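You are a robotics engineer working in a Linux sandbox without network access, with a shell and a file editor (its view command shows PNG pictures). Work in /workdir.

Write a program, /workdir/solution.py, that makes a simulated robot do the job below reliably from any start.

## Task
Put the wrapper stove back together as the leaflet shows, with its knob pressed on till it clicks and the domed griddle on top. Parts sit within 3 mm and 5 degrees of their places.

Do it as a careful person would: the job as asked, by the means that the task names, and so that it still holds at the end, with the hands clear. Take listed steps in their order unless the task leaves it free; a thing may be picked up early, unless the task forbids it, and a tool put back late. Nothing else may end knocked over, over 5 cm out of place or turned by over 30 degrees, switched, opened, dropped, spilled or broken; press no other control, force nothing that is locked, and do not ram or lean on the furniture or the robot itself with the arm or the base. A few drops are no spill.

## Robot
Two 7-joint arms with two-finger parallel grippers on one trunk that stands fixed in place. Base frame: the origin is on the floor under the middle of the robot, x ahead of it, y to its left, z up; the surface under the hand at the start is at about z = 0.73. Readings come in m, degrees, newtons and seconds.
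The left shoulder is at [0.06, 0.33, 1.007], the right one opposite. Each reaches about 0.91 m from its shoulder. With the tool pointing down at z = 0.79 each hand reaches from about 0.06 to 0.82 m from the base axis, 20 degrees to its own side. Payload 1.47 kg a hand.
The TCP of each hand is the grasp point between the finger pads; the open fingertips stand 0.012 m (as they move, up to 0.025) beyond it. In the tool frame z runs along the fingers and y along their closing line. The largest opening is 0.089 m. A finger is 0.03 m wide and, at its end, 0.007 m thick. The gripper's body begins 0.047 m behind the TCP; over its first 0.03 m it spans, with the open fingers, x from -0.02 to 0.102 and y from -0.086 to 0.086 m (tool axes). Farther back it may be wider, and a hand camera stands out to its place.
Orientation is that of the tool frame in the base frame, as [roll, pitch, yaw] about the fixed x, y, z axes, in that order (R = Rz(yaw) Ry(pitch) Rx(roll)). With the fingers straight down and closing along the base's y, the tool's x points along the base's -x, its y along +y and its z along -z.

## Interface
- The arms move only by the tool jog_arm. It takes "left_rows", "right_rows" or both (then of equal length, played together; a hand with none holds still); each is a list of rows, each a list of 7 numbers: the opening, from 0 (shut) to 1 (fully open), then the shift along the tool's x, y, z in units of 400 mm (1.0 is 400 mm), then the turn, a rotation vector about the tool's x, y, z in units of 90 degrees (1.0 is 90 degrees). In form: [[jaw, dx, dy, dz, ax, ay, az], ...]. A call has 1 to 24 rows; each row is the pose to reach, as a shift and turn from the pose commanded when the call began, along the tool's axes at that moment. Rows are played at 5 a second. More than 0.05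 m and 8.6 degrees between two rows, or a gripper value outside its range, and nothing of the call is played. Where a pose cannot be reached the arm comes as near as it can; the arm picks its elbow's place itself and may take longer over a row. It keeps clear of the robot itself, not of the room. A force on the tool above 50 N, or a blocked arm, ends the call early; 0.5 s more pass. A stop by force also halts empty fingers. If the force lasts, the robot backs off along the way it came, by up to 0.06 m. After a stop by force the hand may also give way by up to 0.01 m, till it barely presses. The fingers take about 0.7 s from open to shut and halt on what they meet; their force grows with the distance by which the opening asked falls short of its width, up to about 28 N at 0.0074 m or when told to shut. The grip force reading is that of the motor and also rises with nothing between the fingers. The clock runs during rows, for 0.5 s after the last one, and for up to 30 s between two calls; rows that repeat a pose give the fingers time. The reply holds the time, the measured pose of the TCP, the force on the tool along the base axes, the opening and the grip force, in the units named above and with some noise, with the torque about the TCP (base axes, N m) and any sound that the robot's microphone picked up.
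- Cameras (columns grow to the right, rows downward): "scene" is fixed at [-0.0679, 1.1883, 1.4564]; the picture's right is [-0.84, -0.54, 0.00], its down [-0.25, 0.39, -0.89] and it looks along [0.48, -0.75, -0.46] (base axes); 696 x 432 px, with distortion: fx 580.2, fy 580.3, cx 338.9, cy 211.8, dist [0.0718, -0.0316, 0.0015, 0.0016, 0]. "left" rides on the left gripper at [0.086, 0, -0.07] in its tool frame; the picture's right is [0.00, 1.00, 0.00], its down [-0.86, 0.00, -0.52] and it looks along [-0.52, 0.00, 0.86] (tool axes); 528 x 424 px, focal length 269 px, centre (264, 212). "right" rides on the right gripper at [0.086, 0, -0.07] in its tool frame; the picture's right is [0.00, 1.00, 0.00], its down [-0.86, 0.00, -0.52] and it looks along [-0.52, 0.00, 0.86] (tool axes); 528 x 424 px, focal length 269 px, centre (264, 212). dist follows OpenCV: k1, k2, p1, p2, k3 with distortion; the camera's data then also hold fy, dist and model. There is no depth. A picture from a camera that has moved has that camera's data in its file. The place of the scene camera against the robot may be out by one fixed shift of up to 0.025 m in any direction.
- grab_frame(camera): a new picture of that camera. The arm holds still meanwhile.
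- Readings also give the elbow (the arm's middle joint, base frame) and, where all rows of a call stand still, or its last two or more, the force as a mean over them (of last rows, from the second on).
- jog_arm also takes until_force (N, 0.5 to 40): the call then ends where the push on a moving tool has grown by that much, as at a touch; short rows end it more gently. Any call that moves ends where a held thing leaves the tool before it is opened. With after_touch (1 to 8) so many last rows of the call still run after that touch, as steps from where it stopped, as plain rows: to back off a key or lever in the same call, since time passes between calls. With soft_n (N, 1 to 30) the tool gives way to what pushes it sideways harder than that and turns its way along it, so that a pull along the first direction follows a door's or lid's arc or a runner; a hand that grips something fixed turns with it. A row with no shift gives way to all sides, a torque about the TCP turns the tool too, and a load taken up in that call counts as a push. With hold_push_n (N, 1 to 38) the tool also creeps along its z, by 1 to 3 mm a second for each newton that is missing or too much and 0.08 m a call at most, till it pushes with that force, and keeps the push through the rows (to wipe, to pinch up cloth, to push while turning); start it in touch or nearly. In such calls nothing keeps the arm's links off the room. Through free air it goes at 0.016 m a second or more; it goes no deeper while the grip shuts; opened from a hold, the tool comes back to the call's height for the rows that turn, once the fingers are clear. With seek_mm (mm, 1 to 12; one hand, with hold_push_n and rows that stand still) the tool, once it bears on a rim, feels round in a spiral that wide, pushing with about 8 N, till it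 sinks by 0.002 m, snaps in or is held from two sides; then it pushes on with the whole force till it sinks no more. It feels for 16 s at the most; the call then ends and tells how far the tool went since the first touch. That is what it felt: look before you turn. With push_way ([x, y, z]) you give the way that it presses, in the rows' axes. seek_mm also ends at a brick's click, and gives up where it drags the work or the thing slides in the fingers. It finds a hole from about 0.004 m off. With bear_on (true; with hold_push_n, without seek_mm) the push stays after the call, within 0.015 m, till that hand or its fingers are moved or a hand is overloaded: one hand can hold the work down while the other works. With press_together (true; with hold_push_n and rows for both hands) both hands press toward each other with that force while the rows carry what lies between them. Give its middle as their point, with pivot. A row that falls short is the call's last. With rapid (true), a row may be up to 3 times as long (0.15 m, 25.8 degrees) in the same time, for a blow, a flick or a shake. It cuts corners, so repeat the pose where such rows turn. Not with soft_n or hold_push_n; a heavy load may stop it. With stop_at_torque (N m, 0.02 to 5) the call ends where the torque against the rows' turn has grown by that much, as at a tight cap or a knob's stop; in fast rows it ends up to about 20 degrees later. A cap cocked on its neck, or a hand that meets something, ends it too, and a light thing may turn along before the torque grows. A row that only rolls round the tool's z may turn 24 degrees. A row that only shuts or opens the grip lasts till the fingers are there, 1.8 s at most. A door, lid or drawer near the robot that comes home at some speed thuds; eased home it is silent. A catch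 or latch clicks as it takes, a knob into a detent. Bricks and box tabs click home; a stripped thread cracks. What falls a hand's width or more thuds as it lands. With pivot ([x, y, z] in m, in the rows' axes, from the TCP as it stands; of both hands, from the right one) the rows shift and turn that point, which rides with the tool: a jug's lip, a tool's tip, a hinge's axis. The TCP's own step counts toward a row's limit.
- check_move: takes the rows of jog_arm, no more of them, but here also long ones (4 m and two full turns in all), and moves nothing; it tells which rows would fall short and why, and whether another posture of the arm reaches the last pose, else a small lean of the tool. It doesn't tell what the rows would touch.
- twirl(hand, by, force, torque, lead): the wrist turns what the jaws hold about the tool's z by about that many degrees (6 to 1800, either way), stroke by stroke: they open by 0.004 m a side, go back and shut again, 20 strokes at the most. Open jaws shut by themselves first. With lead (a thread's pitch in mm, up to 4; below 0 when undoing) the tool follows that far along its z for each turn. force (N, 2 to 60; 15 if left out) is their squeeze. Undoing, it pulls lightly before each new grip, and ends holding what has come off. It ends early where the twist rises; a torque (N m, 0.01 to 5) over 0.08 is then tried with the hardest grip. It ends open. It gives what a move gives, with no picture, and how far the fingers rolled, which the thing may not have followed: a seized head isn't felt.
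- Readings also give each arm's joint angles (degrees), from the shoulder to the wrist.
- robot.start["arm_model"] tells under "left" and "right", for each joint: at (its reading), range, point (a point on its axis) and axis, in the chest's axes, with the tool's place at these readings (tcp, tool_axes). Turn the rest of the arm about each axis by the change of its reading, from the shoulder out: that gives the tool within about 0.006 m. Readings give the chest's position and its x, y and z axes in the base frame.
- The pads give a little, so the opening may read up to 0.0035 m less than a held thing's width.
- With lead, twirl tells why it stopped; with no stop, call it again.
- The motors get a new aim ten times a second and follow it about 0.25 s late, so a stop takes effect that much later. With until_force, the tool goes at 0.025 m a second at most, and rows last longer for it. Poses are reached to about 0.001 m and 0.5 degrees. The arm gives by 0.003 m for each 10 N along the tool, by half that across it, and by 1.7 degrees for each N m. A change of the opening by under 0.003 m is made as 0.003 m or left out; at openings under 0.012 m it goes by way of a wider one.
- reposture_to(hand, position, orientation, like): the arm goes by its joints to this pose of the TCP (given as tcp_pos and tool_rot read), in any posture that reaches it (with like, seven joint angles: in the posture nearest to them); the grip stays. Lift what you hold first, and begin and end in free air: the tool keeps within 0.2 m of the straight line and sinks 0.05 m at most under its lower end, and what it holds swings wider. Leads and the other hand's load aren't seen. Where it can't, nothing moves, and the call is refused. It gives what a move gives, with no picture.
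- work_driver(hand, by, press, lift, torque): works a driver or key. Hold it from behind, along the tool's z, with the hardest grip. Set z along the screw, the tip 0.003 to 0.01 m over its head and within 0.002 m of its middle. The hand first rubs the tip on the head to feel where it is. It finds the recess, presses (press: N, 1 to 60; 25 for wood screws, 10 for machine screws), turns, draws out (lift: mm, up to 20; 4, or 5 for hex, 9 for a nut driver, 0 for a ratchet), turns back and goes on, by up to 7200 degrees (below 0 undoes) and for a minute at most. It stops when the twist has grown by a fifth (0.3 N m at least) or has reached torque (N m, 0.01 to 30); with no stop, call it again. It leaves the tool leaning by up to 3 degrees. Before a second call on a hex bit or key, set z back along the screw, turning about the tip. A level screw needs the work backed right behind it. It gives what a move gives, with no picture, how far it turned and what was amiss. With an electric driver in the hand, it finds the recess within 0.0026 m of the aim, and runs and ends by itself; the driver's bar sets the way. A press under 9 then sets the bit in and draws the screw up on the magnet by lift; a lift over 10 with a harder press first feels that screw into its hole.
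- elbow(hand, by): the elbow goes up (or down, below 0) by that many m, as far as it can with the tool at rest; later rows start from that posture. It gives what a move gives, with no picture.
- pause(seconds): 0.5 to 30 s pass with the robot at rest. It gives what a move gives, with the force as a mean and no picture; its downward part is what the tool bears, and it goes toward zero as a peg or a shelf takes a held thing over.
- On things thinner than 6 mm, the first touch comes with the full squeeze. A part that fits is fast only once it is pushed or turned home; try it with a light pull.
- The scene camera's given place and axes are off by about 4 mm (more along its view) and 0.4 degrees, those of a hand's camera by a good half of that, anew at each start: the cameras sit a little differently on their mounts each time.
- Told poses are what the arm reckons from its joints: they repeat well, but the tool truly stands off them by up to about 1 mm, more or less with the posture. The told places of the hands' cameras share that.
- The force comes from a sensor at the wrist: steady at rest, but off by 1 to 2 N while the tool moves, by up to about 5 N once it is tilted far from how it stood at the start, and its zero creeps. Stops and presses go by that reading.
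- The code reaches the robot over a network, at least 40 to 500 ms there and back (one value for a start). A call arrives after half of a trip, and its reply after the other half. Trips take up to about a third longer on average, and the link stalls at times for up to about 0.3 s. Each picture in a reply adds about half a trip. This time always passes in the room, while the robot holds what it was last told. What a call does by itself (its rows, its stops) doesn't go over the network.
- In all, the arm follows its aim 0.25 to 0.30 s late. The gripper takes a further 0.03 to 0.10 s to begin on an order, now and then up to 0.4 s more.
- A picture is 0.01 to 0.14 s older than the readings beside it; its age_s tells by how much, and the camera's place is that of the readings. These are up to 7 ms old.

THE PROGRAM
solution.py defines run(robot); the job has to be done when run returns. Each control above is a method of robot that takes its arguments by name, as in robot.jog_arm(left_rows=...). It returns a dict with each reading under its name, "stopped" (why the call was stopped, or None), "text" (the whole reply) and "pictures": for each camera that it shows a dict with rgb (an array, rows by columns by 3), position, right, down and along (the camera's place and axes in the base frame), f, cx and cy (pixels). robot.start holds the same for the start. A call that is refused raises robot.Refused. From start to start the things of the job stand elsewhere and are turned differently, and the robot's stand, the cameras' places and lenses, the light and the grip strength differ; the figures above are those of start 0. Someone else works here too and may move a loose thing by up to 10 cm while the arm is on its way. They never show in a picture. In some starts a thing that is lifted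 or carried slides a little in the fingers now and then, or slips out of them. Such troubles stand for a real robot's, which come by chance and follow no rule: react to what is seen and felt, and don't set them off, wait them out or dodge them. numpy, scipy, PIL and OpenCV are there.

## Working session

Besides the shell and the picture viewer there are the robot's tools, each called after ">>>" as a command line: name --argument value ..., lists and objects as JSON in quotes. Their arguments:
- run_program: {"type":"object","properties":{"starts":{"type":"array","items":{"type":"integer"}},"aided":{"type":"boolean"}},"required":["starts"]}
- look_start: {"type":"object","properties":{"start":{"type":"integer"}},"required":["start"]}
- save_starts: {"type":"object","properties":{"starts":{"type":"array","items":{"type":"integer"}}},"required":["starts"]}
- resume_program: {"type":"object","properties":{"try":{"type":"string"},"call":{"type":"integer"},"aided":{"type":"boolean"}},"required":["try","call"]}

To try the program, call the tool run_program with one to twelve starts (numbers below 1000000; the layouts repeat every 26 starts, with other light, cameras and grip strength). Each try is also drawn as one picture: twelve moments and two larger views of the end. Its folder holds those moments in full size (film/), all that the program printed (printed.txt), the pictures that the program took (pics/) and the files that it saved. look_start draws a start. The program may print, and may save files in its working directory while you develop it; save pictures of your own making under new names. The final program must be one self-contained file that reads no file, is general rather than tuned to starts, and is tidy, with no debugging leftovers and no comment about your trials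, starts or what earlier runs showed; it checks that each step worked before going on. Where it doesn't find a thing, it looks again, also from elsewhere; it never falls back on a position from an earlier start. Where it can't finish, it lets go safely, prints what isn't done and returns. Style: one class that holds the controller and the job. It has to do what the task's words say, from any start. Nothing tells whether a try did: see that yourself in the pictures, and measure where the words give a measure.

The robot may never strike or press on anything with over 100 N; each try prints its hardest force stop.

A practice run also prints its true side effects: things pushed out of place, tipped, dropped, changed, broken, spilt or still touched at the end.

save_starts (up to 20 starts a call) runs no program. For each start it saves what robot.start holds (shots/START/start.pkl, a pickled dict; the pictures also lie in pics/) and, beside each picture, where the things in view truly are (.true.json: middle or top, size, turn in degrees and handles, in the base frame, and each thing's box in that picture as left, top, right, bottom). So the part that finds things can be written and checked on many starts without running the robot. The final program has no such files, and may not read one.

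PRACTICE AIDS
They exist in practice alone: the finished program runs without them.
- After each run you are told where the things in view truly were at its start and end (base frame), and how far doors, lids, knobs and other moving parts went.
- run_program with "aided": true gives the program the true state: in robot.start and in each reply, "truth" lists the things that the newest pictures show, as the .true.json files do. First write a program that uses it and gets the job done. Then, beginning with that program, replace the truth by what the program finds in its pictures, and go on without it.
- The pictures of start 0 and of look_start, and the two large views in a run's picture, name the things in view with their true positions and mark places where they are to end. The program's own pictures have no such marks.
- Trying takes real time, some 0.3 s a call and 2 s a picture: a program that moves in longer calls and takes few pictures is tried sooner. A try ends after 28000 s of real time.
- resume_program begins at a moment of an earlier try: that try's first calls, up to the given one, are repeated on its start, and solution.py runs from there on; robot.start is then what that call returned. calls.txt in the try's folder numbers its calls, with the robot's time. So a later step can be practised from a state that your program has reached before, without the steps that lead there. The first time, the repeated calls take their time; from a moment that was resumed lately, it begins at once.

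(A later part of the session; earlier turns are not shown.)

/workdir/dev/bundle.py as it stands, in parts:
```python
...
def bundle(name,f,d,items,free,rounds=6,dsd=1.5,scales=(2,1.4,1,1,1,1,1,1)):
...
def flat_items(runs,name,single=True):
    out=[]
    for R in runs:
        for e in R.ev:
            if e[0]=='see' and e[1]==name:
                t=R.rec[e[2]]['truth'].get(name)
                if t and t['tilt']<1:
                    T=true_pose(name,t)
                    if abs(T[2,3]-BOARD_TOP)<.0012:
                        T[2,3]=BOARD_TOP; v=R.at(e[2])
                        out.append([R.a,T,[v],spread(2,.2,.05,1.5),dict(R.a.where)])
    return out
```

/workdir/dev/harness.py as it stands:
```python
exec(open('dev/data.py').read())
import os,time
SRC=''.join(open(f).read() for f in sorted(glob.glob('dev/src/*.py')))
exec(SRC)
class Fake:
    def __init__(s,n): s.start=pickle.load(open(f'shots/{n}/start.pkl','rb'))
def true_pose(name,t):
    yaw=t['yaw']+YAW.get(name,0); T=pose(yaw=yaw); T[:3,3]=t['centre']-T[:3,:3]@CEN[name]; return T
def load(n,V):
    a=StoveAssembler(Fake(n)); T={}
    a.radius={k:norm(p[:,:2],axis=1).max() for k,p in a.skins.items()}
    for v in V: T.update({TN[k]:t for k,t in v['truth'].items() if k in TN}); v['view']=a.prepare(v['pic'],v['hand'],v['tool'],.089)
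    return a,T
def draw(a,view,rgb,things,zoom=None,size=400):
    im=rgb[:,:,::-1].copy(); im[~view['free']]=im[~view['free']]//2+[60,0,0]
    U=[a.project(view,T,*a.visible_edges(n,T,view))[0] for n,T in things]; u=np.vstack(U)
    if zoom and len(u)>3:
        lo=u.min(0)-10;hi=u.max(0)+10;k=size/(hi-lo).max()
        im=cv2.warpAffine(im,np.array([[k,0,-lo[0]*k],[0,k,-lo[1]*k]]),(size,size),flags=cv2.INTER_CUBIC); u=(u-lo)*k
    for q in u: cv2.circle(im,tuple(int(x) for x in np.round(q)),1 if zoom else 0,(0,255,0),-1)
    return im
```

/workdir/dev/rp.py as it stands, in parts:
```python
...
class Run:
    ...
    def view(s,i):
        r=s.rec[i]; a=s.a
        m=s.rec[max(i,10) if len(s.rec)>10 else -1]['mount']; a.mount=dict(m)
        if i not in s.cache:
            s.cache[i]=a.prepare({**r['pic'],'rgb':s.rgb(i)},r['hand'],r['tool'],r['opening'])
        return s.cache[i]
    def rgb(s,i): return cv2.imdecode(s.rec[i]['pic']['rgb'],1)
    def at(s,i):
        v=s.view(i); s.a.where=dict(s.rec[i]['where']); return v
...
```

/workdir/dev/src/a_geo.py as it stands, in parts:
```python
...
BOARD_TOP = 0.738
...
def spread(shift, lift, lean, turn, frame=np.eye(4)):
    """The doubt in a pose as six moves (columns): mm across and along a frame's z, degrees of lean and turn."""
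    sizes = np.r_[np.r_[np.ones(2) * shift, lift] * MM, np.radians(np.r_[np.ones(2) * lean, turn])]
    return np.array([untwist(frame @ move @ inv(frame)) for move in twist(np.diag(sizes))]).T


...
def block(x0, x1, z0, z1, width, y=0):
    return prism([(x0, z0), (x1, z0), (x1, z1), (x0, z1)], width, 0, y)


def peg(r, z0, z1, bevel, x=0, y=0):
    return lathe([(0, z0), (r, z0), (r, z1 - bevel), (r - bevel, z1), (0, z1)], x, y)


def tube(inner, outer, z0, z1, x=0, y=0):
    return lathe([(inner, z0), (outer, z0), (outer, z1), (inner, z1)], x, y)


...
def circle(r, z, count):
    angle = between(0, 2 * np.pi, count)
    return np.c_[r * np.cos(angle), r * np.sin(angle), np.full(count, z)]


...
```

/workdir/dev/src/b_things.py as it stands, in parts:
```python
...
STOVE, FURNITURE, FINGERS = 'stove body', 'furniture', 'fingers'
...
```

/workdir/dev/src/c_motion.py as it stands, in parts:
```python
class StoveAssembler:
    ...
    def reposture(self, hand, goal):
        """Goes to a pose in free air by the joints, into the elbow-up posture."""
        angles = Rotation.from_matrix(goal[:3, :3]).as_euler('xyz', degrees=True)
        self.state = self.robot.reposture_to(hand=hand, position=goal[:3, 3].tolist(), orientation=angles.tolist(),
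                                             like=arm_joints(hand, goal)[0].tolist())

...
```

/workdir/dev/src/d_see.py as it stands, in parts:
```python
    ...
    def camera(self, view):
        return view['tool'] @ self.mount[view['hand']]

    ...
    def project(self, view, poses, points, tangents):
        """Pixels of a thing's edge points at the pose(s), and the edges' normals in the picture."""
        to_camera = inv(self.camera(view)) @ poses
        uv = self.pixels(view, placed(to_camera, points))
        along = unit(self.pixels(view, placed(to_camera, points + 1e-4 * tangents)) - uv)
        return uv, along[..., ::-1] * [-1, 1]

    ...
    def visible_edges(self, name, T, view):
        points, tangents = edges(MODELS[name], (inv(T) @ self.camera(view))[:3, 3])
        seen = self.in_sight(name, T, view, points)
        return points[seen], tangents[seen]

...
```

View /workdir/start0/pics/000_scene.png

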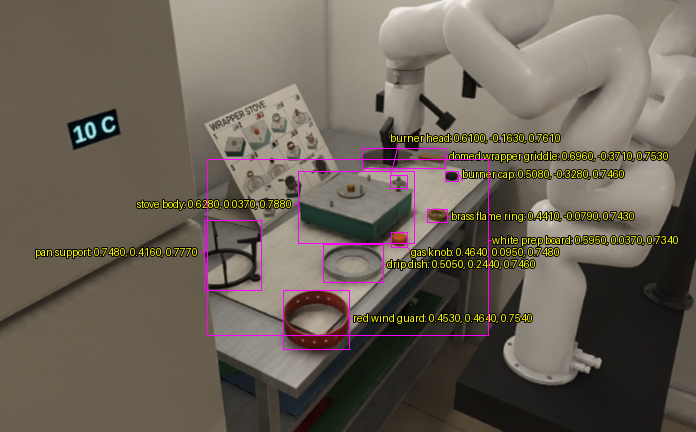

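```bash
cd /workdir; cat dev/data.py | head -30; for r in 015_start0 016_start1 016_start20 016_start8 016_start11; do echo $r; grep -E 'CARRY|held' runs/$r/log.txt | sed -e 's/  */ /g' | cut -c1-190 | awk '/CARRY/{n=0} {if(n<2)print; n++}' | head -24; done
```

```text
import pickle,glob,re,numpy as np,cv2,sys
sys.path.insert(0,'dev'); from mont import mont
np.set_printoptions(precision=2,suppress=True,linewidth=200)
TN={'gas knob':'knob','drip dish':'drip dish','burner head':'burner head','brass flame ring':'brass ring','burner cap':'burner cap','red wind guard':'wind guard','pan support':'pan support','domed wrapper griddle':'griddle','stove body':'stove body','white prep board':'board'}
def sets():
    for f in sorted(glob.glob('runs/009*/views.pkl')+glob.glob('runs/010*/views.pkl'),key=lambda f:int(re.search(r'start(\d+)',f)[1])):
        yield int(re.search(r'start(\d+)',f)[1]),pickle.load(open(f,'rb'))
def rad(a): a=np.radians(a); return np.array([np.cos(a),np.sin(a),0])
CEN={'knob':(0,0,.010),'drip dish':(0,0,.008),'burner head':(-.0075,0,.023),'brass ring':(0,0,.0055),'burner cap':(0,0,.008),'wind guard':(0,0,.018),'pan support':(0,0,.039),'griddle':(.0525,0,.014),'stove body':(-.010,0,.05),'board':(0,0,.004)}
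YAW={'burner head':90,'stove body':90,'board':90,'pan support':0,'griddle':0}
def err(name,T,t):
    c=T[:3,:3]@CEN[name]+T[:3,3]; e=(c-t['centre'])*1e3
    yaw=np.degrees(np.arctan2(T[1,0],T[0,0])); per=180 if name=='pan support' else 360
    dy=(yaw-t['yaw']-YAW[name]+per/2)%per-per/2 if name in YAW else 0
    return np.r_[e,np.degrees(np.arccos(np.clip(T[2,2],-1,1)))-t['tilt'],dy]
015_start0
[32 t110 p10] CARRY knob right yaw 0>-15 pitch 0 [464. 94. 738.] > [541. -43. 806.]
[45 t140 p14] CARRY knob left yaw 180>165 pitch 8 [474. 122. 738.] > [541. -43. 806.]
[59 t178 p16] held knob slide [ 0.2 -0.1 -1.9] [ 0.2 4.8 -2.8] sc 0.61 err [ 0.8 -0.4 1.4 4.1 0. ] stove [ 0.1 -0.6 0.2 0.1 0.1] rel [0.7 0.2]
[87 t227 p20] CARRY drip dish left yaw -120>-135 pitch 0 [505. 244. 738.] > [639. 36. 804.]
[98 t255 p22] held drip dish slide [ 0.1 -0.4 0. ] [0.6 0.1 0.4] sc 0.82 err [ 0.1 -1. 0.7 -0.3 0. ] stove [ 0.2 -1.2 -0. 0.1 0.1] rel [-0.2 0.3]
[107 t278 p24] CARRY drip dish right yaw -15>-45 pitch 8 [637. 37. 803.] > [639. 36. 804.]
[120 t310 p26] held drip dish slide [-3.6 -0.4 -2.2] [0.7 9.4 1.1] sc 0.77 err [ 0.9 -0.6 -1.2 -0.3 0. ] stove [ 0.3 -1.4 -0.7 0. 0. ] rel [0.6 0.8]
[133 t343 p30] CARRY burner head right yaw 171>-30 pitch 8 [ 602. -167. 738.] > [639. 36. 810.]
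[144 t371 p32] held burner head slide [-0.3 -0. 1.1] [-0.2 -0.4 -0.5] sc 0.59 err [ 0.2 -0.7 -1.3 -0.4 -0.6] stove [ 0.1 -1.4 -0.8 0.1 0.1] rel [0.1 0.7]
[157 t403 p36] CARRY brass ring left yaw 45>45 pitch 0 [441. -80. 737.] > [639. 36. 834.]
[172 t442 p38] held brass ring slide [-1. 0. 1.6] [-0.1 -0.4 -8.5] sc 0.67 err [ 1.4 1.1 -1.5 -0.8 0. ] stove [ 0.5 -0.3 -0.2 0.1 0. ] rel [1. 1.4]
[188 t481 p42] CARRY burner cap right yaw -120>-105 pitch 8 [ 507. -330. 734.] > [639. 36. 845.]
[199 t509 p44] held burner cap slide [5.4 0.2 1.5] [ 0.2 -2.8 1.6] sc 0.50 err [ 1.1 4.7 -2.7 -15.2 0. ] stove [ 0.4 -1.8 -0.9 0.1 0.2] rel [0.7 6.5]
[215 t551 p47] CARRY burner cap right yaw -154>-135 pitch 8 [ 505. -330. 735.] > [639. 36. 845.]
[226 t579 p49] held burner cap slide [-1.3 -0.1 1.3] [ 0.4 -0.9 -2.9] sc 0.70 err [-1.6 -3. -5.2 -2.2 0. ] stove [ 1.5 -2. -0.3 0. 0.2] rel [-3.2 -1. ]
[265 t667 p57] CARRY burner cap right yaw -169>-135 pitch 8 [ 506. -330. 734.] > [639. 36. 845.]
[276 t696 p59] held burner cap slide [-4.2 -0.1 2.3] [ 0.1 0.6 -0.8] sc 0.47 err [-2.8 -2.9 -7.5 -5.4 0. ] stove [ 0.7 -1.7 -0.7 0.1 0.3] rel [-3.5 -1.2]
[296 t746 p63] CARRY burner cap right yaw 160>-165 pitch 8 [ 506. -330. 734.] > [639. 36. 845.]
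[307 t775 p65] held burner cap slide [ 4.4 -0.2 2.8] [-0.6 -9.2 -2.8] sc 0.43 err [ 1.9 -1. -4.5 -3.6 0. ] stove [-0.3 -1.5 -1.1 0. 0.1] rel [2.2 0.6]
[323 t812 p69] CARRY wind guard left yaw 135>60 pitch 8 [454. 463. 736.] > [639. 36. 807.]
[335 t840 p71] held wind guard slide [-0.2 0.2 -0.4] [ 0.3 0.3 -0.4] sc 0.87 err [ 0.8 -0.6 -0.6 -0.6 0. ] stove [ 0.5 -0.2 -0.2 0.1 0.1] rel [ 0.4 -0.4]
[347 t872 p75] CARRY pan support left yaw -39>-135 pitch 0 [748. 416. 738.] > [639. 36. 804.]
[358 t907 p77] held pan support slide [ 0. -0.3 0.8] [0.1 0.1 0.3] sc 0.75 err [-0.2 -0.7 2.7 0.3 -0.1] stove [ 0.5 -1.2 -0.1 0. 0. ] rel [-0.7 0.5]
[375 t954 p81] CARRY griddle right yaw 97>105 pitch 0 [ 746. -366. 734.] > [639. 36. 870.]
016_start1
[34 t110 p10] CARRY knob right yaw -41>-150 pitch 15 [ 472. -244. 737.] > [ 590. -191. 806.]
[45 t137 p12] held knob slide [-1.2 -0.3 0. ] [0.6 1.7 5. ] sc 0.50 err [-0.8 -0.5 -1.4 1.7 0. ] stove [ 0.3 1.1 -0.4 0. 0.1] rel [-1.1 -1.6]
[73 t181 p16] CARRY drip dish right yaw -30>-45 pitch 0 [554. 94. 737.] > [ 688. -113. 804.]
[85 t212 p18] held drip dish slide [ 0.2 -0.6 0.5] [0.8 0.3 0.6] sc 0.82 err [ 0.2 0.1 -0.5 -0. 0. ] stove [-0.2 -0. -0.4 0.1 0. ] rel [0.4 0.2]
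[99 t246 p22] CARRY burner head right yaw 56>30 pitch 8 [ 603. -321. 738.] > [ 688. -113. 811.]
[109 t272 p24] held burner head slide [-0.2 0.1 0.5] [0.2 0. 0.1] sc 0.65 err [-0.3 0.6 -1. 0.5 0. ] stove [ 0.1 0.2 -0.7 0. 0.1] rel [-0.3 0.3]
[122 t303 p28] CARRY brass ring right yaw -15>-15 pitch 8 [ 498. -150. 738.] > [ 688. -113. 835.]
[132 t328 p30] held brass ring slide [-1.3 0.3 1.9] [ 0.4 -0.5 -2. ] sc 0.66 err [ 2. -0.6 -3.1 0.8 0. ] stove [ 0.2 0. -0.9 0. 0. ] rel [ 1.8 -0.6]
[144 t357 p34] CARRY burner cap right yaw 30>60 pitch 8 [ 482. -419. 738.] > [ 688. -113. 846.]
[155 t386 p36] held burner cap slide [-1.9 0.5 3. ] [ 0.9 0.6 -1.1] sc 0.60 err [ 0.5 2.7 -3. 1.1 0. ] stove [ 0.3 0.5 -0.8 0.1 -0. ] rel [0.1 2.3]
[171 t422 p40] CARRY wind guard left yaw -120>-165 pitch 15 [545. 287. 737.] > [ 688. -113. 808.]
[182 t451 p42] held wind guard slide [-5.1 -0.1 -0.4] [-0.3 -0.5 -3.1] sc 0.86 err [-0.4 -1.5 -1.8 0.2 0. ] stove [-0.5 -1. 0.4 0. 0.1] rel [ 0.1 -0.4]
[196 t484 p46] CARRY pan support left yaw -124>135 pitch 22 [782. 236. 738.] > [ 688. -113. 804.]
[207 t511 p48] held pan support slide [ 0.2 -0.2 -0.2] [-0.1 0.1 -0.1] sc 0.79 err [-1.4 -0.7 2.2 -0.6 -0.2] stove [ 2.3 -0.8 -0.5 0. 0.1] rel [-3.7 0.1]
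[253 t628 p56] CARRY pan support left yaw -124>135 pitch 22 [781. 235. 738.] > [ 688. -113. 804.]
[264 t660 p58] held pan support slide [-0.5 -0.2 -0.7] [ 0.1 -0. -0. ] sc 0.79 err [-1.3 -1.6 0.5 -0.4 -0.6] stove [ 1.7 -1.1 -0.8 0. 0. ] rel [-3. -0.5]
[310 t777 p66] CARRY pan support left yaw -125>135 pitch 22 [777. 233. 738.] > [ 688. -113. 804.]
[322 t810 p68] held pan support slide [ 0.2 -0.2 -0.4] [ 0. -0.3 0.1] sc 0.79 err [-1.5 -0.7 1.6 0.3 -0.2] stove [ 2.4 -0.8 -0.6 0. 0.1] rel [-3.9 0. ]
[368 t930 p76] CARRY pan support left yaw -125>135 pitch 22 [777. 233. 738.] > [ 688. -113. 804.]
[380 t964 p78] held pan support slide [ 0. -0.2 -0.8] [-0. -0.1 -0.1] sc 0.80 err [-1.7 -1.3 1.5 0.1 0.2] stove [ 1.7 -0.9 -0.5 0. 0.1] rel [-3.4 -0.4]
[425 t1082 p86] CARRY pan support left yaw 144>-135 pitch 22 [775. 231. 738.] > [ 688. -113. 804.]
[436 t1115 p88] held pan support slide [-0.5 -0.2 -0.9] [ 0. -0.3 -0.4] sc 0.78 err [-1.1 -1.3 1.5 -0.3 0.4] stove [-0.6 -0.8 0.2 0. -0. ] rel [-0.5 -0.6]
016_start20
[33 t110 p10] CARRY knob right yaw -90>-90 pitch 0 [ 490. -221. 738.] > [ 590. -141. 806.]
[43 t132 p12] held knob slide [ 0.5 -0.2 -0.7] [-1.1 2.4 -7.6] sc 0.67 err [-0.6 1. -0.6 1.9 0. ] stove [-1.2 1.2 -0.6 0. 0.3] rel [ 0.6 -0.2]
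[72 t182 p16] CARRY drip dish right yaw -30>-45 pitch 0 [525. 172. 738.] > [688. -62. 804.]
[86 t218 p18] held drip dish slide [ 0.1 -0.4 0.3] [0.6 0.1 1. ] sc 0.81 err [-0.3 1.8 -0.6 -0.4 0. ] stove [ 0.3 0.8 -0.9 0. 0.2] rel [-0.7 1. ]
[100 t251 p22] CARRY burner head right yaw 126>150 pitch 22 [ 787. -248. 738.] > [688. -62. 811.]
[110 t275 p24] held burner head slide [-0.3 -0. 0.4] [ 0.1 -0.2 -0.1] sc 0.73 err [-1.3 1.4 -1.3 0.3 -0.6] stove [ 1.3 2. -0.2 0. 0.2] rel [-2.6 -0.5]
[148 t353 p32] CARRY burner head right yaw 126>150 pitch 22 [ 786. -244. 738.] > [688. -62. 811.]
[158 t379 p34] held burner head slide [ 0. -0. 0.6] [-0. -0.4 0.3] sc 0.69 err [-1. 1. -0.8 0.4 0.1] stove [ 1.3 1.9 -0.3 0. 0.2] rel [-2.3 -0.9]
[196 t457 p42] CARRY burner head right yaw 127>150 pitch 22 [ 785. -243. 738.] > [688. -62. 811.]
[206 t482 p44] held burner head slide [-1. -0.1 0.5] [ 0. -0.3 -0.3] sc 0.69 err [-0.8 1.2 -1.2 0.3 0.7] stove [ 1.4 1.8 -0.3 0. 0.2] rel [-2.3 -0.6]
[244 t560 p52] CARRY burner head right yaw 138>160 pitch 22 [ 783. -240. 738.] > [688. -62. 811.]
[254 t586 p54] held burner head slide [-1.3 -0.1 0.5] [-0.6 -0.3 0.4] sc 0.68 err [-1.3 1.5 -1.3 0.5 -0. ] stove [ 1.2 1.5 -1.1 0. 0.2] rel [-2.5 -0. ]
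[292 t664 p62] CARRY burner head right yaw 127>150 pitch 22 [ 780. -238. 738.] > [688. -62. 811.]
[303 t690 p64] held burner head slide [-1.1 -0.1 1.3] [0.1 0. 0.2] sc 0.72 err [-1.1 1.6 -1.5 0.2 -0.2] stove [ 1.4 1.7 -0.7 0.1 0.2] rel [-2.6 -0.1]
[342 t770 p72] CARRY burner head right yaw 128>150 pitch 22 [ 779. -235. 738.] > [688. -62. 811.]
[353 t798 p74] held burner head slide [ 0.2 -0.1 0.9] [-0.2 -0. 0.5] sc 0.67 err [-1. 1.5 -0.7 0.2 -0.6] stove [ 1.4 1.9 -0.4 0. 0.2] rel [-2.4 -0.4]
[392 t878 p82] CARRY burner head right yaw 129>150 pitch 15 [ 777. -231. 738.] > [688. -62. 811.]
[403 t906 p84] held burner head slide [-0.2 -0. 0.7] [-0. -0.2 0.8] sc 0.53 err [-0.8 1.4 -0.4 0.4 0.4] stove [-0.9 1.4 -1. 0. 0.2] rel [ 0.1 -0. ]
[417 t937 p88] CARRY brass ring right yaw 75>60 pitch 8 [ 675. -231. 738.] > [688. -62. 835.]
[428 t964 p90] held brass ring slide [ 0.5 -0.1 -0.3] [-0.1 -0.5 0. ] sc 0.67 err [-0.2 1.4 -0. 0.5 0. ] stove [-0.1 1. -0.5 0.2 0.2] rel [-0.1 0.4]
[441 t994 p94] CARRY burner cap right yaw -150>-150 pitch 15 [ 468. -329. 734.] > [688. -62. 846.]
[452 t1019 p96] held burner cap slide [ 5.3 -0.5 1.6] [-0. -4.9 -4.3] sc 0.42 err [ 2.2 2.6 -1.9 -39.3 0. ] stove [-0.8 1.2 -1. 0.1 0.3] rel [3. 1.4]
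[464 t1051 p98] CARRY burner cap right yaw 149>-165 pitch 15 [ 467. -325. 735.] > [688. -62. 846.]
[475 t1076 p100] held burner cap slide [ 7.1 -0.3 -3. ] [-0.3 0.2 0.2] sc 0.40 err [ 5.9 3. 4.8 -44.7 0. ] stove [-1.1 1.2 -1.1 0.1 0.3] rel [7. 1.8]
016_start8
[32 t114 p10] CARRY knob right yaw -15>-30 pitch 0 [434. -45. 738.] > [540. -92. 806.]
[43 t142 p12] held knob slide [-0.2 -0. 0. ] [ 0.1 0.4 -0. ] sc 0.52 err [-0.7 -0.7 -0.6 0.6 0. ] stove [-0.4 -1.1 -0.6 0.1 -0. ] rel [-0.3 0.5]
[70 t195 p16] CARRY drip dish left yaw 60>45 pitch 0 [476. 194. 738.] > [638. -14. 804.]
[81 t226 p18] held drip dish slide [-0.2 0.5 0. ] [-0.6 -0.1 -0.3] sc 0.79 err [ 1. -0.3 -0. -0.3 0. ] stove [ 0.2 -0.3 0.2 0.1 0. ] rel [ 0.8 -0.1]
[97 t270 p22] CARRY burner head right yaw 66>-30 pitch 15 [ 728. -217. 738.] > [638. -14. 811.]
 call 108 stopped in row 20 (right hand): the held thing left the tool; the commanded pose is now the measured one []
[117 t323 p26] CARRY burner head right yaw -90>-110 pitch 15 [ 672. -146. 738.] > [ 478. -274. 738.]
[127 t358 p28] held? burner head [ -7.8 8.6 2.7 -31. 101.7]
[140 t392 p31] CARRY burner head right yaw 90>170 pitch 8 [ 673. -166. 738.] > [638. -14. 811.]
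[151 t422 p33] held burner head slide [-0.7 -0.2 4. ] [-0.6 0.2 0.7] sc 0.65 err [-8.7 -7.9 -0.5 -1.4 91. ] stove [-0.8 -0.5 -1.2 0.1 -0.1] rel [-7.9 -7.4]
[165 t456 p37] CARRY brass ring left yaw 0>45 pitch 0 [ 418. -185. 736.] > [638. -14. 835.]
[179 t496 p39] held brass ring slide [-2.7 0.1 3. ] [ 0.4 -0.2 -0.1] sc 0.69 err [ 1. 1.3 -1.3 -0.4 0. ] stove [-0. 0.2 -0.2 0.1 -0.1] rel [1.1 1.1]
[192 t528 p43] CARRY burner cap left yaw -166>-75 pitch 8 [ 425. -107. 737.] > [638. -14. 846.]
[204 t555 p46] CARRY burner cap right yaw -15>-0 pitch 15 [ 418. -106. 735.] > [638. -14. 846.]
[218 t592 p48] held burner cap slide [-3.2 0.4 2.1] [ 0.8 4.7 -1.2] sc 0.46 err [ 0.9 -0.9 -2.5 0.7 0. ] stove [-0.1 -0.9 -1.1 0. -0.1] rel [1.1 0. ]
[233 t631 p52] CARRY wind guard left yaw -135>180 pitch 0 [482. 357. 738.] > [638. -14. 808.]
[244 t662 p54] held wind guard slide [ 0. -0.2 -0.3] [0.3 0.2 0.6] sc 0.84 err [-1. -0.9 -0.4 0.2 0. ] stove [-0.4 -0.6 0.3 0. -0.1] rel [-0.6 -0.2]
[262 t707 p59] CARRY pan support left yaw -166>-135 pitch 0 [713. 339. 738.] > [638. -14. 804.]
[273 t739 p61] held pan support slide [-0.3 -0.3 -0.7] [-0.3 0.4 -0.3] sc 0.80 err [-0.3 -0.7 1.4 -0.5 0. ] stove [-0.1 -0.8 -0.6 0. -0.2] rel [-0.3 0.1]
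016_start11
[32 t110 p10] CARRY knob right yaw 0>-15 pitch 8 [511. -65. 738.] > [591. -91. 806.]
[43 t138 p12] held knob slide [ 0.7 -0. -1. ] [-0.5 2.8 -2.4] sc 0.53 err [-0.5 0.2 1.5 2.9 0. ] stove [0.7 0.1 0.6 0.1 0.1] rel [-1.2 0.1]
[73 t190 p16] CARRY drip dish left yaw -120>-135 pitch 0 [555. 195. 738.] > [689. -13. 804.]
[84 t218 p18] held drip dish slide [ 0.1 -0.5 0.4] [0.6 0.5 0.6] sc 0.86 err [ 0.4 -0.5 1.3 -0.1 0. ] stove [ 0.4 -0.1 0.5 0.1 -0. ] rel [ 0. -0.4]
[93 t240 p20] CARRY drip dish right yaw 165>120 pitch 8 [687. -13. 802.] > [689. -13. 804.]
[106 t279 p22] held drip dish slide [ 2.7 0.1 -0.6] [-1.5 -0.7 -2.1] sc 0.82 err [-0. 0.8 1.3 -0.4 0. ] stove [ 0.2 -0.1 0.9 0.1 0.1] rel [-0.3 0.9]
[119 t312 p26] CARRY burner head right yaw 58>-30 pitch 15 [ 780. -180. 738.] > [689. -13. 811.]
[130 t344 p28] held burner head slide [-0.3 -0. -0.2] [ 0.1 -0.3 -0.1] sc 0.61 err [ 0.4 -0.6 0.4 0.3 0.1] stove [ 0.6 -0.5 0.4 0. 0. ] rel [-0.2 -0.1]
[143 t375 p32] CARRY brass ring right yaw -179>-165 pitch 8 [ 517. -180. 738.] > [689. -13. 835.]
[154 t400 p34] held brass ring slide [-1.1 -0.1 2.6] [-0.2 -2.8 -0.9] sc 0.66 err [-1.8 -0.5 -2.6 3. 0. ] stove [ 0.1 -0.1 0.2 0.1 0.1] rel [-1.9 -0.4]
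[168 t431 p38] CARRY burner cap right yaw -180>-150 pitch 8 [ 569. -366. 738.] > [689. -13. 846.]
[179 t456 p40] held burner cap slide [-2.6 0.1 2.8] [ 0.4 -0.6 0.6] sc 0.55 err [-1.7 -1.2 -3.5 0.8 0. ] stove [ 0.2 -0. 0.1 0. 0.1] rel [-2. -1.1]
[211 t523 p48] CARRY wind guard left yaw 150>105 pitch 8 [544. 372. 738.] > [689. -13. 808.]
[222 t550 p50] held wind guard slide [-2.6 0.2 0.6] [ 0.4 -0. 0.8] sc 0.87 err [ 0.7 1.2 -1. 0.6 0. ] stove [ 0.5 0.4 0.3 0. -0. ] rel [0.2 0.8]
[234 t581 p54] CARRY pan support left yaw -142>-135 pitch 8 [779. 398. 737.] > [689. -13. 804.]
[246 t620 p56] held pan support slide [-0.3 -0.1 0.2] [ 0.5 0.2 -0. ] sc 0.69 err [ 0.5 -0.3 1.9 -0.3 -89.8] stove [ 0.4 -0.2 -0.1 0. -0. ] rel [ 0.1 -0.1]
[280 t719 p63] CARRY griddle right yaw 179>90 pitch 0 [ 693. -330. 738.] > [689. -13. 872.]
[291 t748 p65] held griddle slide [ 2. -0.3 -1.8] [-0.1 -2.2 -0.8] sc 0.62 err [0.1 0.9 1.8 1.1 1.1] stove [ 2.1 0.4 -0.1 0. 0.1] rel [-2. 0.6]
[330 t838 p73] CARRY griddle right yaw 179>90 pitch 0 [ 694. -330. 738.] > [689. -13. 872.]
[341 t868 p75] held griddle slide [-0. 0.2 0.8] [ 0.7 -3.6 -0.5] sc 0.65 err [-1.2 2.5 1.2 3.8 0.2] stove [ 1.2 0.4 -0.2 0. 0.1] rel [-2.4 2.1]
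[366 t922 p81] CARRY griddle left yaw -89>-180 pitch 8 [689. -12. 872.] > [689. -13. 872.]
[380 t963 p83] held griddle slide [-0.9 0.2 1.7] [-0.9 -3.5 0.1] sc 0.76 err [-1.9 0.4 0.5 3.2 -0.3] stove [ 2.7 -0.1 0.5 0.1 -0. ] rel [-4.6 0.6]
```

```bash
cd /workdir; cat > dev/v1.py <<'E'
exec(open('dev/rp.py').read())
out=[]
for d,i in (('016_start1',48),('016_start20',24),('016_start11',83)):
    R=Run(d); e=[e for e in R.ev if e[0]=='held' and e[2]==i][0]
    v=R.at(i); a=R.a; a.where[e[1]]=e[5]
    im=cv2.resize(R.rgb(i)[:,:,::-1],None,fx=2,fy=2,interpolation=cv2.INTER_CUBIC)
    for n,T,c in ((STOVE,e[6],(0,255,0)),(e[1],e[5],(0,0,255))):
        for q in a.project(v,T,*a.visible_edges(n,T,v))[0]: cv2.circle(im,tuple(int(x) for x in np.round(q*2+.5)),1,c,-1)
    out.append(im)
cv2.imwrite('o.png',np.hstack(out[:2]))
E
python3 dev/v1.py
```

```text
(no output)
```

View /workdir/o.png

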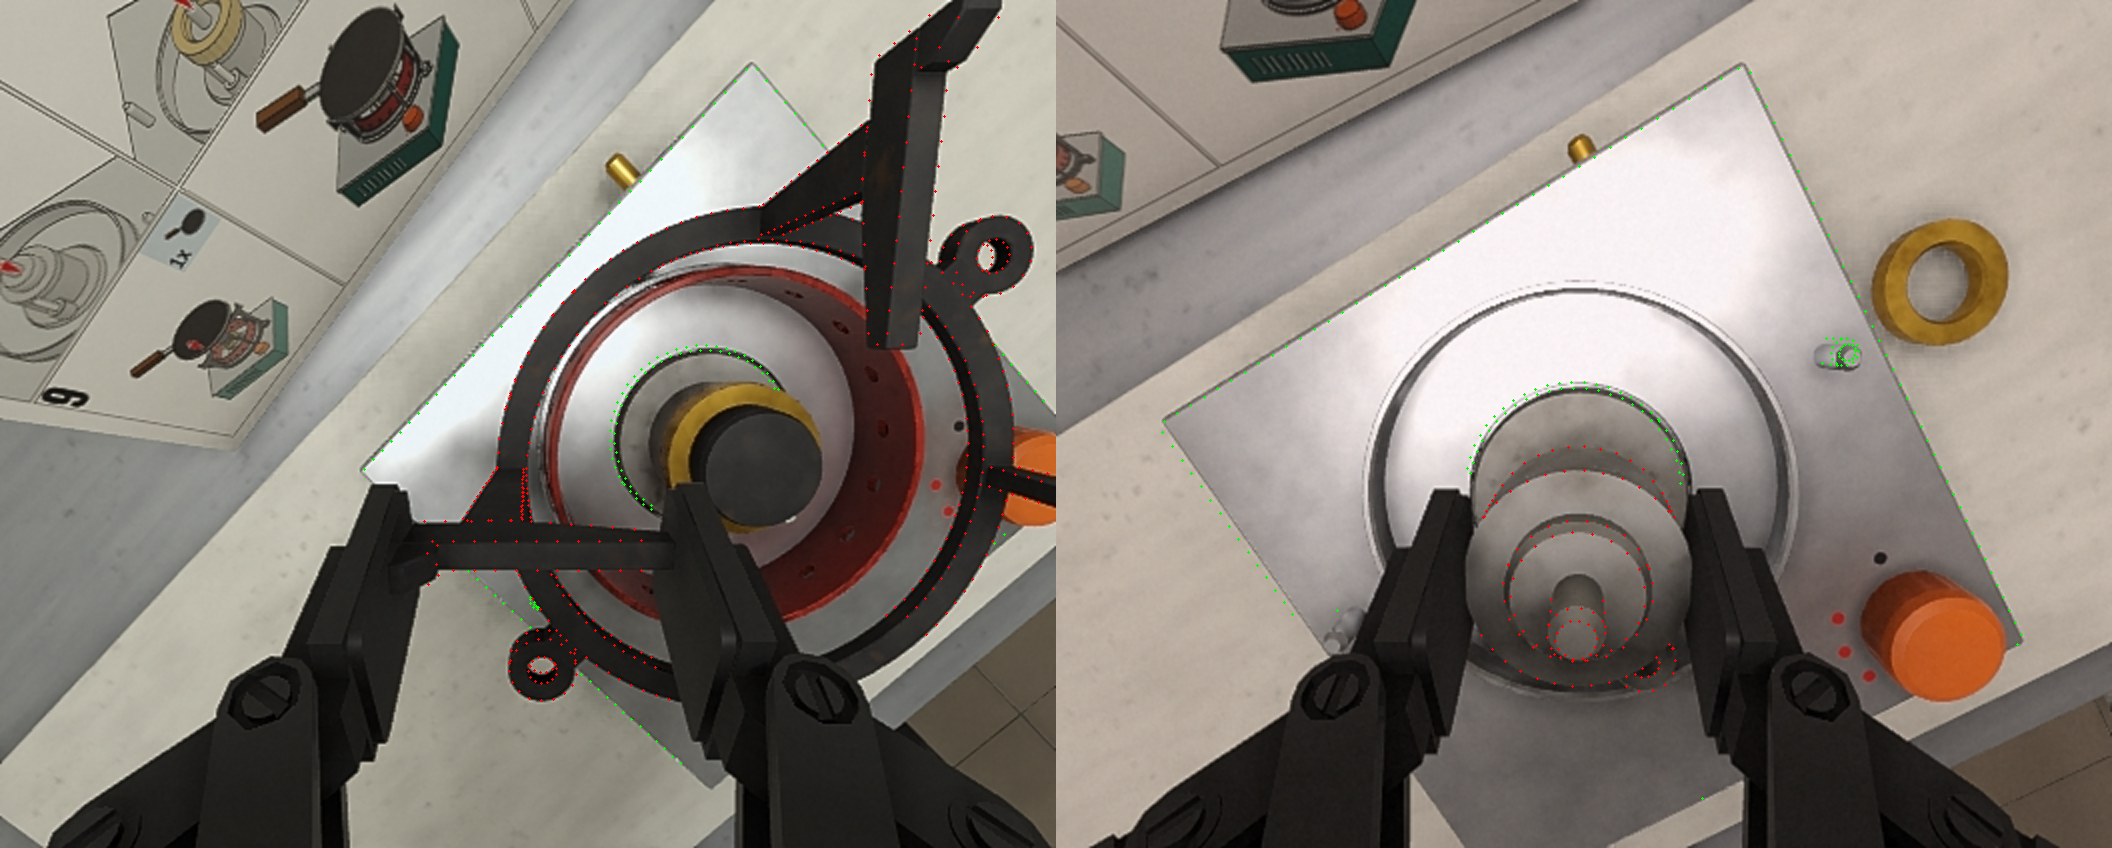

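```bash
cd /workdir; cat > dev/b2.py <<'E'
exec(open('dev/bundle.py').read())
runs=[Run(d) for d in ('015_start0','016_start1','016_start8','016_start11','016_start20')]
def f(d):
    g=type('D',(),d)
    return [block(g.x0,g.x1,g.pz0,g.pz1,g.w), block(g.bx0,g.bx1,g.bz0,g.pz0,g.bw),
            peg(g.r1,66.,g.z1,g.b1), peg(g.r2,g.z1,g.z2,g.b2), peg(3,g.z1,g.z3,1,g.ix),
            peg(4,66,g.z4,1.6,0,g.py), peg(4,66,g.z4,1.6,0,-g.py),
            tube(0,7,66,66.3,g.kx,g.ky), peg(4,66.3,g.z5,1,g.kx,g.ky)]
d=dict(x0=-127.6,x1=87.6,pz0=60.5,pz1=65,w=219.2,bx0=-125.6,bx1=85.6,bz0=8,bw=215.2,r1=36,z1=72.4,b1=1.6,r2=10,z2=88.6,b2=1.8,z3=100,ix=-31,z4=83.5,py=92,kx=-98,ky=-78,z5=81.7)
items=[]
for R in runs:
    held={e[2]:e for e in R.ev if e[0]=='held' and e[3]}; last=None
    for i,r in enumerate(R.rec):
        t=r['truth'].get(STOVE)
        if t is None or i<1: continue
        v=R.at(i); a=R.a; T=true_pose(STOVE,t); T[2,3]=BOARD_TOP
        if last is not None and norm(last-v['tool'])<.02: continue
        last=v['tool']
        if i in held: a.where[held[i][1]]=held[i][5]
        if len(a.visible_edges(STOVE,T,v)[0])>80 and norm(a.camera(v)[:3,3]-T[:3,3])<.42: items.append([a,T,[v],spread(1.5,.8,.12,.2),dict(a.where)])
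print(len(items))
d=bundle(STOVE,f,d,items,[k for k in d if k not in('b1','b2')],rounds=7,dsd=2,scales=(3,2,2,1.4,1,1,1))
E
time python3 dev/b2.py
```

```text
Shell command timed out.
Tool interaction exceeded 880.0 seconds.
```

```bash

```

```text
(no output)
```

```bash
cd /workdir; pkill -f b2.py; free -m; ls -la runs/*/rec.pkl; nproc
```

```text
               total        used        free      shared  buff/cache   available
Mem:            3984         259        3816          13          64        3724
Swap:              0           0           0
-rw-r--r-- 1 agent agent 12316510 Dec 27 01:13 runs/011_start0/rec.pkl
-rw-r--r-- 1 agent agent  4722182 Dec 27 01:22 runs/012_start0/rec.pkl
-rw-r--r-- 1 agent agent 31638806 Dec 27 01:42 runs/015_start0/rec.pkl
-rw-r--r-- 1 agent agent 28256818 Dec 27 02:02 runs/016_start1/rec.pkl
-rw-r--r-- 1 agent agent 29260212 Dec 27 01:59 runs/016_start11/rec.pkl
-rw-r--r-- 1 agent agent 35882742 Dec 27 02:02 runs/016_start20/rec.pkl
-rw-r--r-- 1 agent agent 21069207 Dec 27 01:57 runs/016_start8/rec.pkl
2
```

```bash
cd /workdir; python3 - <<'E'
s=open('dev/rp.py').read()
s=s.replace("        if i not in s.cache:\n","        if i not in s.cache:\n            if len(s.cache)>12: s.cache.pop(next(iter(s.cache)))\n")
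s+="def slim(v): return {k:x for k,x in v.items() if k not in('rgb','hsv','fine','coarse')}\n"
open('dev/rp.py','w').write(s)
s=open('dev/b2.py').read()
s=s.replace("items.append([a,T,[v]","items.append([a,T,[slim(v)]").replace("if t is None or i<1: continue","if t is None or i<1 or (i>10 and i not in held and i%3): continue")
open('dev/b2.py','w').write(s)
s=open('dev/bundle.py').read()
s=s.replace("out.append([R.a,T,[v]","out.append([R.a,T,[slim(v)]")
open('dev/bundle.py','w').write(s)
E
(ulimit -v 3300000; time timeout 500 python3 dev/b2.py)
```

```text
166
0 0.591 x0=-127.40 x1=89.66 pz0=59.59 pz1=65.33 w=218.48 bx0=-125.65 bx1=87.35 bz0=6.64 bw=214.32 r1=36.53 z1=72.10 r2=10.04 z2=88.40 z3=99.31 ix=-31.09 z4=83.28 py=92.18 kx=-98.39 ky=-78.11 z5=81.58
5 0.324 x0=-126.92 x1=90.20 pz0=59.23 pz1=65.83 w=217.76 bx0=-125.35 bx1=88.86 bz0=6.72 bw=213.50 r1=36.31 z1=72.55 r2=10.06 z2=88.66 z3=99.59 ix=-31.04 z4=83.39 py=92.00 kx=-98.16 ky=-78.15 z5=81.73
6 0.311 x0=-126.90 x1=90.19 pz0=59.22 pz1=65.87 w=217.73 bx0=-125.36 bx1=88.83 bz0=6.76 bw=213.44 r1=36.25 z1=72.56 r2=10.06 z2=88.66 z3=99.63 ix=-31.03 z4=83.41 py=92.01 kx=-98.14 ky=-78.16 z5=81.75
real	3m12.994s
user	3m10.553s
sys	0m2.453s
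```

```bash
cd /workdir; cat > dev/v2.py <<'E'
exec(open('dev/rp.py').read())
out=[]
for d in ('016_start1','016_start20','016_start8'):
    R=Run(d)
    # views that show the stove's sides from close
    c=[]
    for i,r in enumerate(R.rec):
        t=r['truth'].get(STOVE)
        if t is None: continue
        T=true_pose(STOVE,t); cam=np.array(r['pic']['position']); e=(cam-T[:3,3])
        for corner in ((.09,.11),(.09,-.11),(-.127,.11),(-.127,-.11)):
            p=T[:3,3]+[*corner,.04]; q=np.array([r['pic']['right'],r['pic']['down'],r['pic']['along']])@(p-cam); uv=q[:2]/q[2]*r['pic']['f']+[264,212]
            outside=((cam[:2]-p[:2])*np.sign(corner)).max()
            if 70<uv[0]<460 and 70<uv[1]<240 and q[2]>0 and outside>.06: c.append((norm(q)-outside,i,uv,corner))
    c.sort(key=lambda x:x[0]); seen=set()
    for _,i,uv,corner in c:
        if corner in seen: continue
        seen.add(corner); im=R.rgb(i)[:,:,::-1]; u,v=uv.astype(int)
        out.append(cv2.putText(cv2.resize(im[v-60:v+60,u-60:u+60],(480,480),interpolation=cv2.INTER_CUBIC),f'{corner}',(5,20),0,.6,(0,0,255),2))
out=(out*2)[:8]
cv2.imwrite('o.png',np.vstack([np.hstack(out[:4]),np.hstack(out[4:8])]))
E
timeout 200 python3 dev/v2.py
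```

```text
(no output)
```

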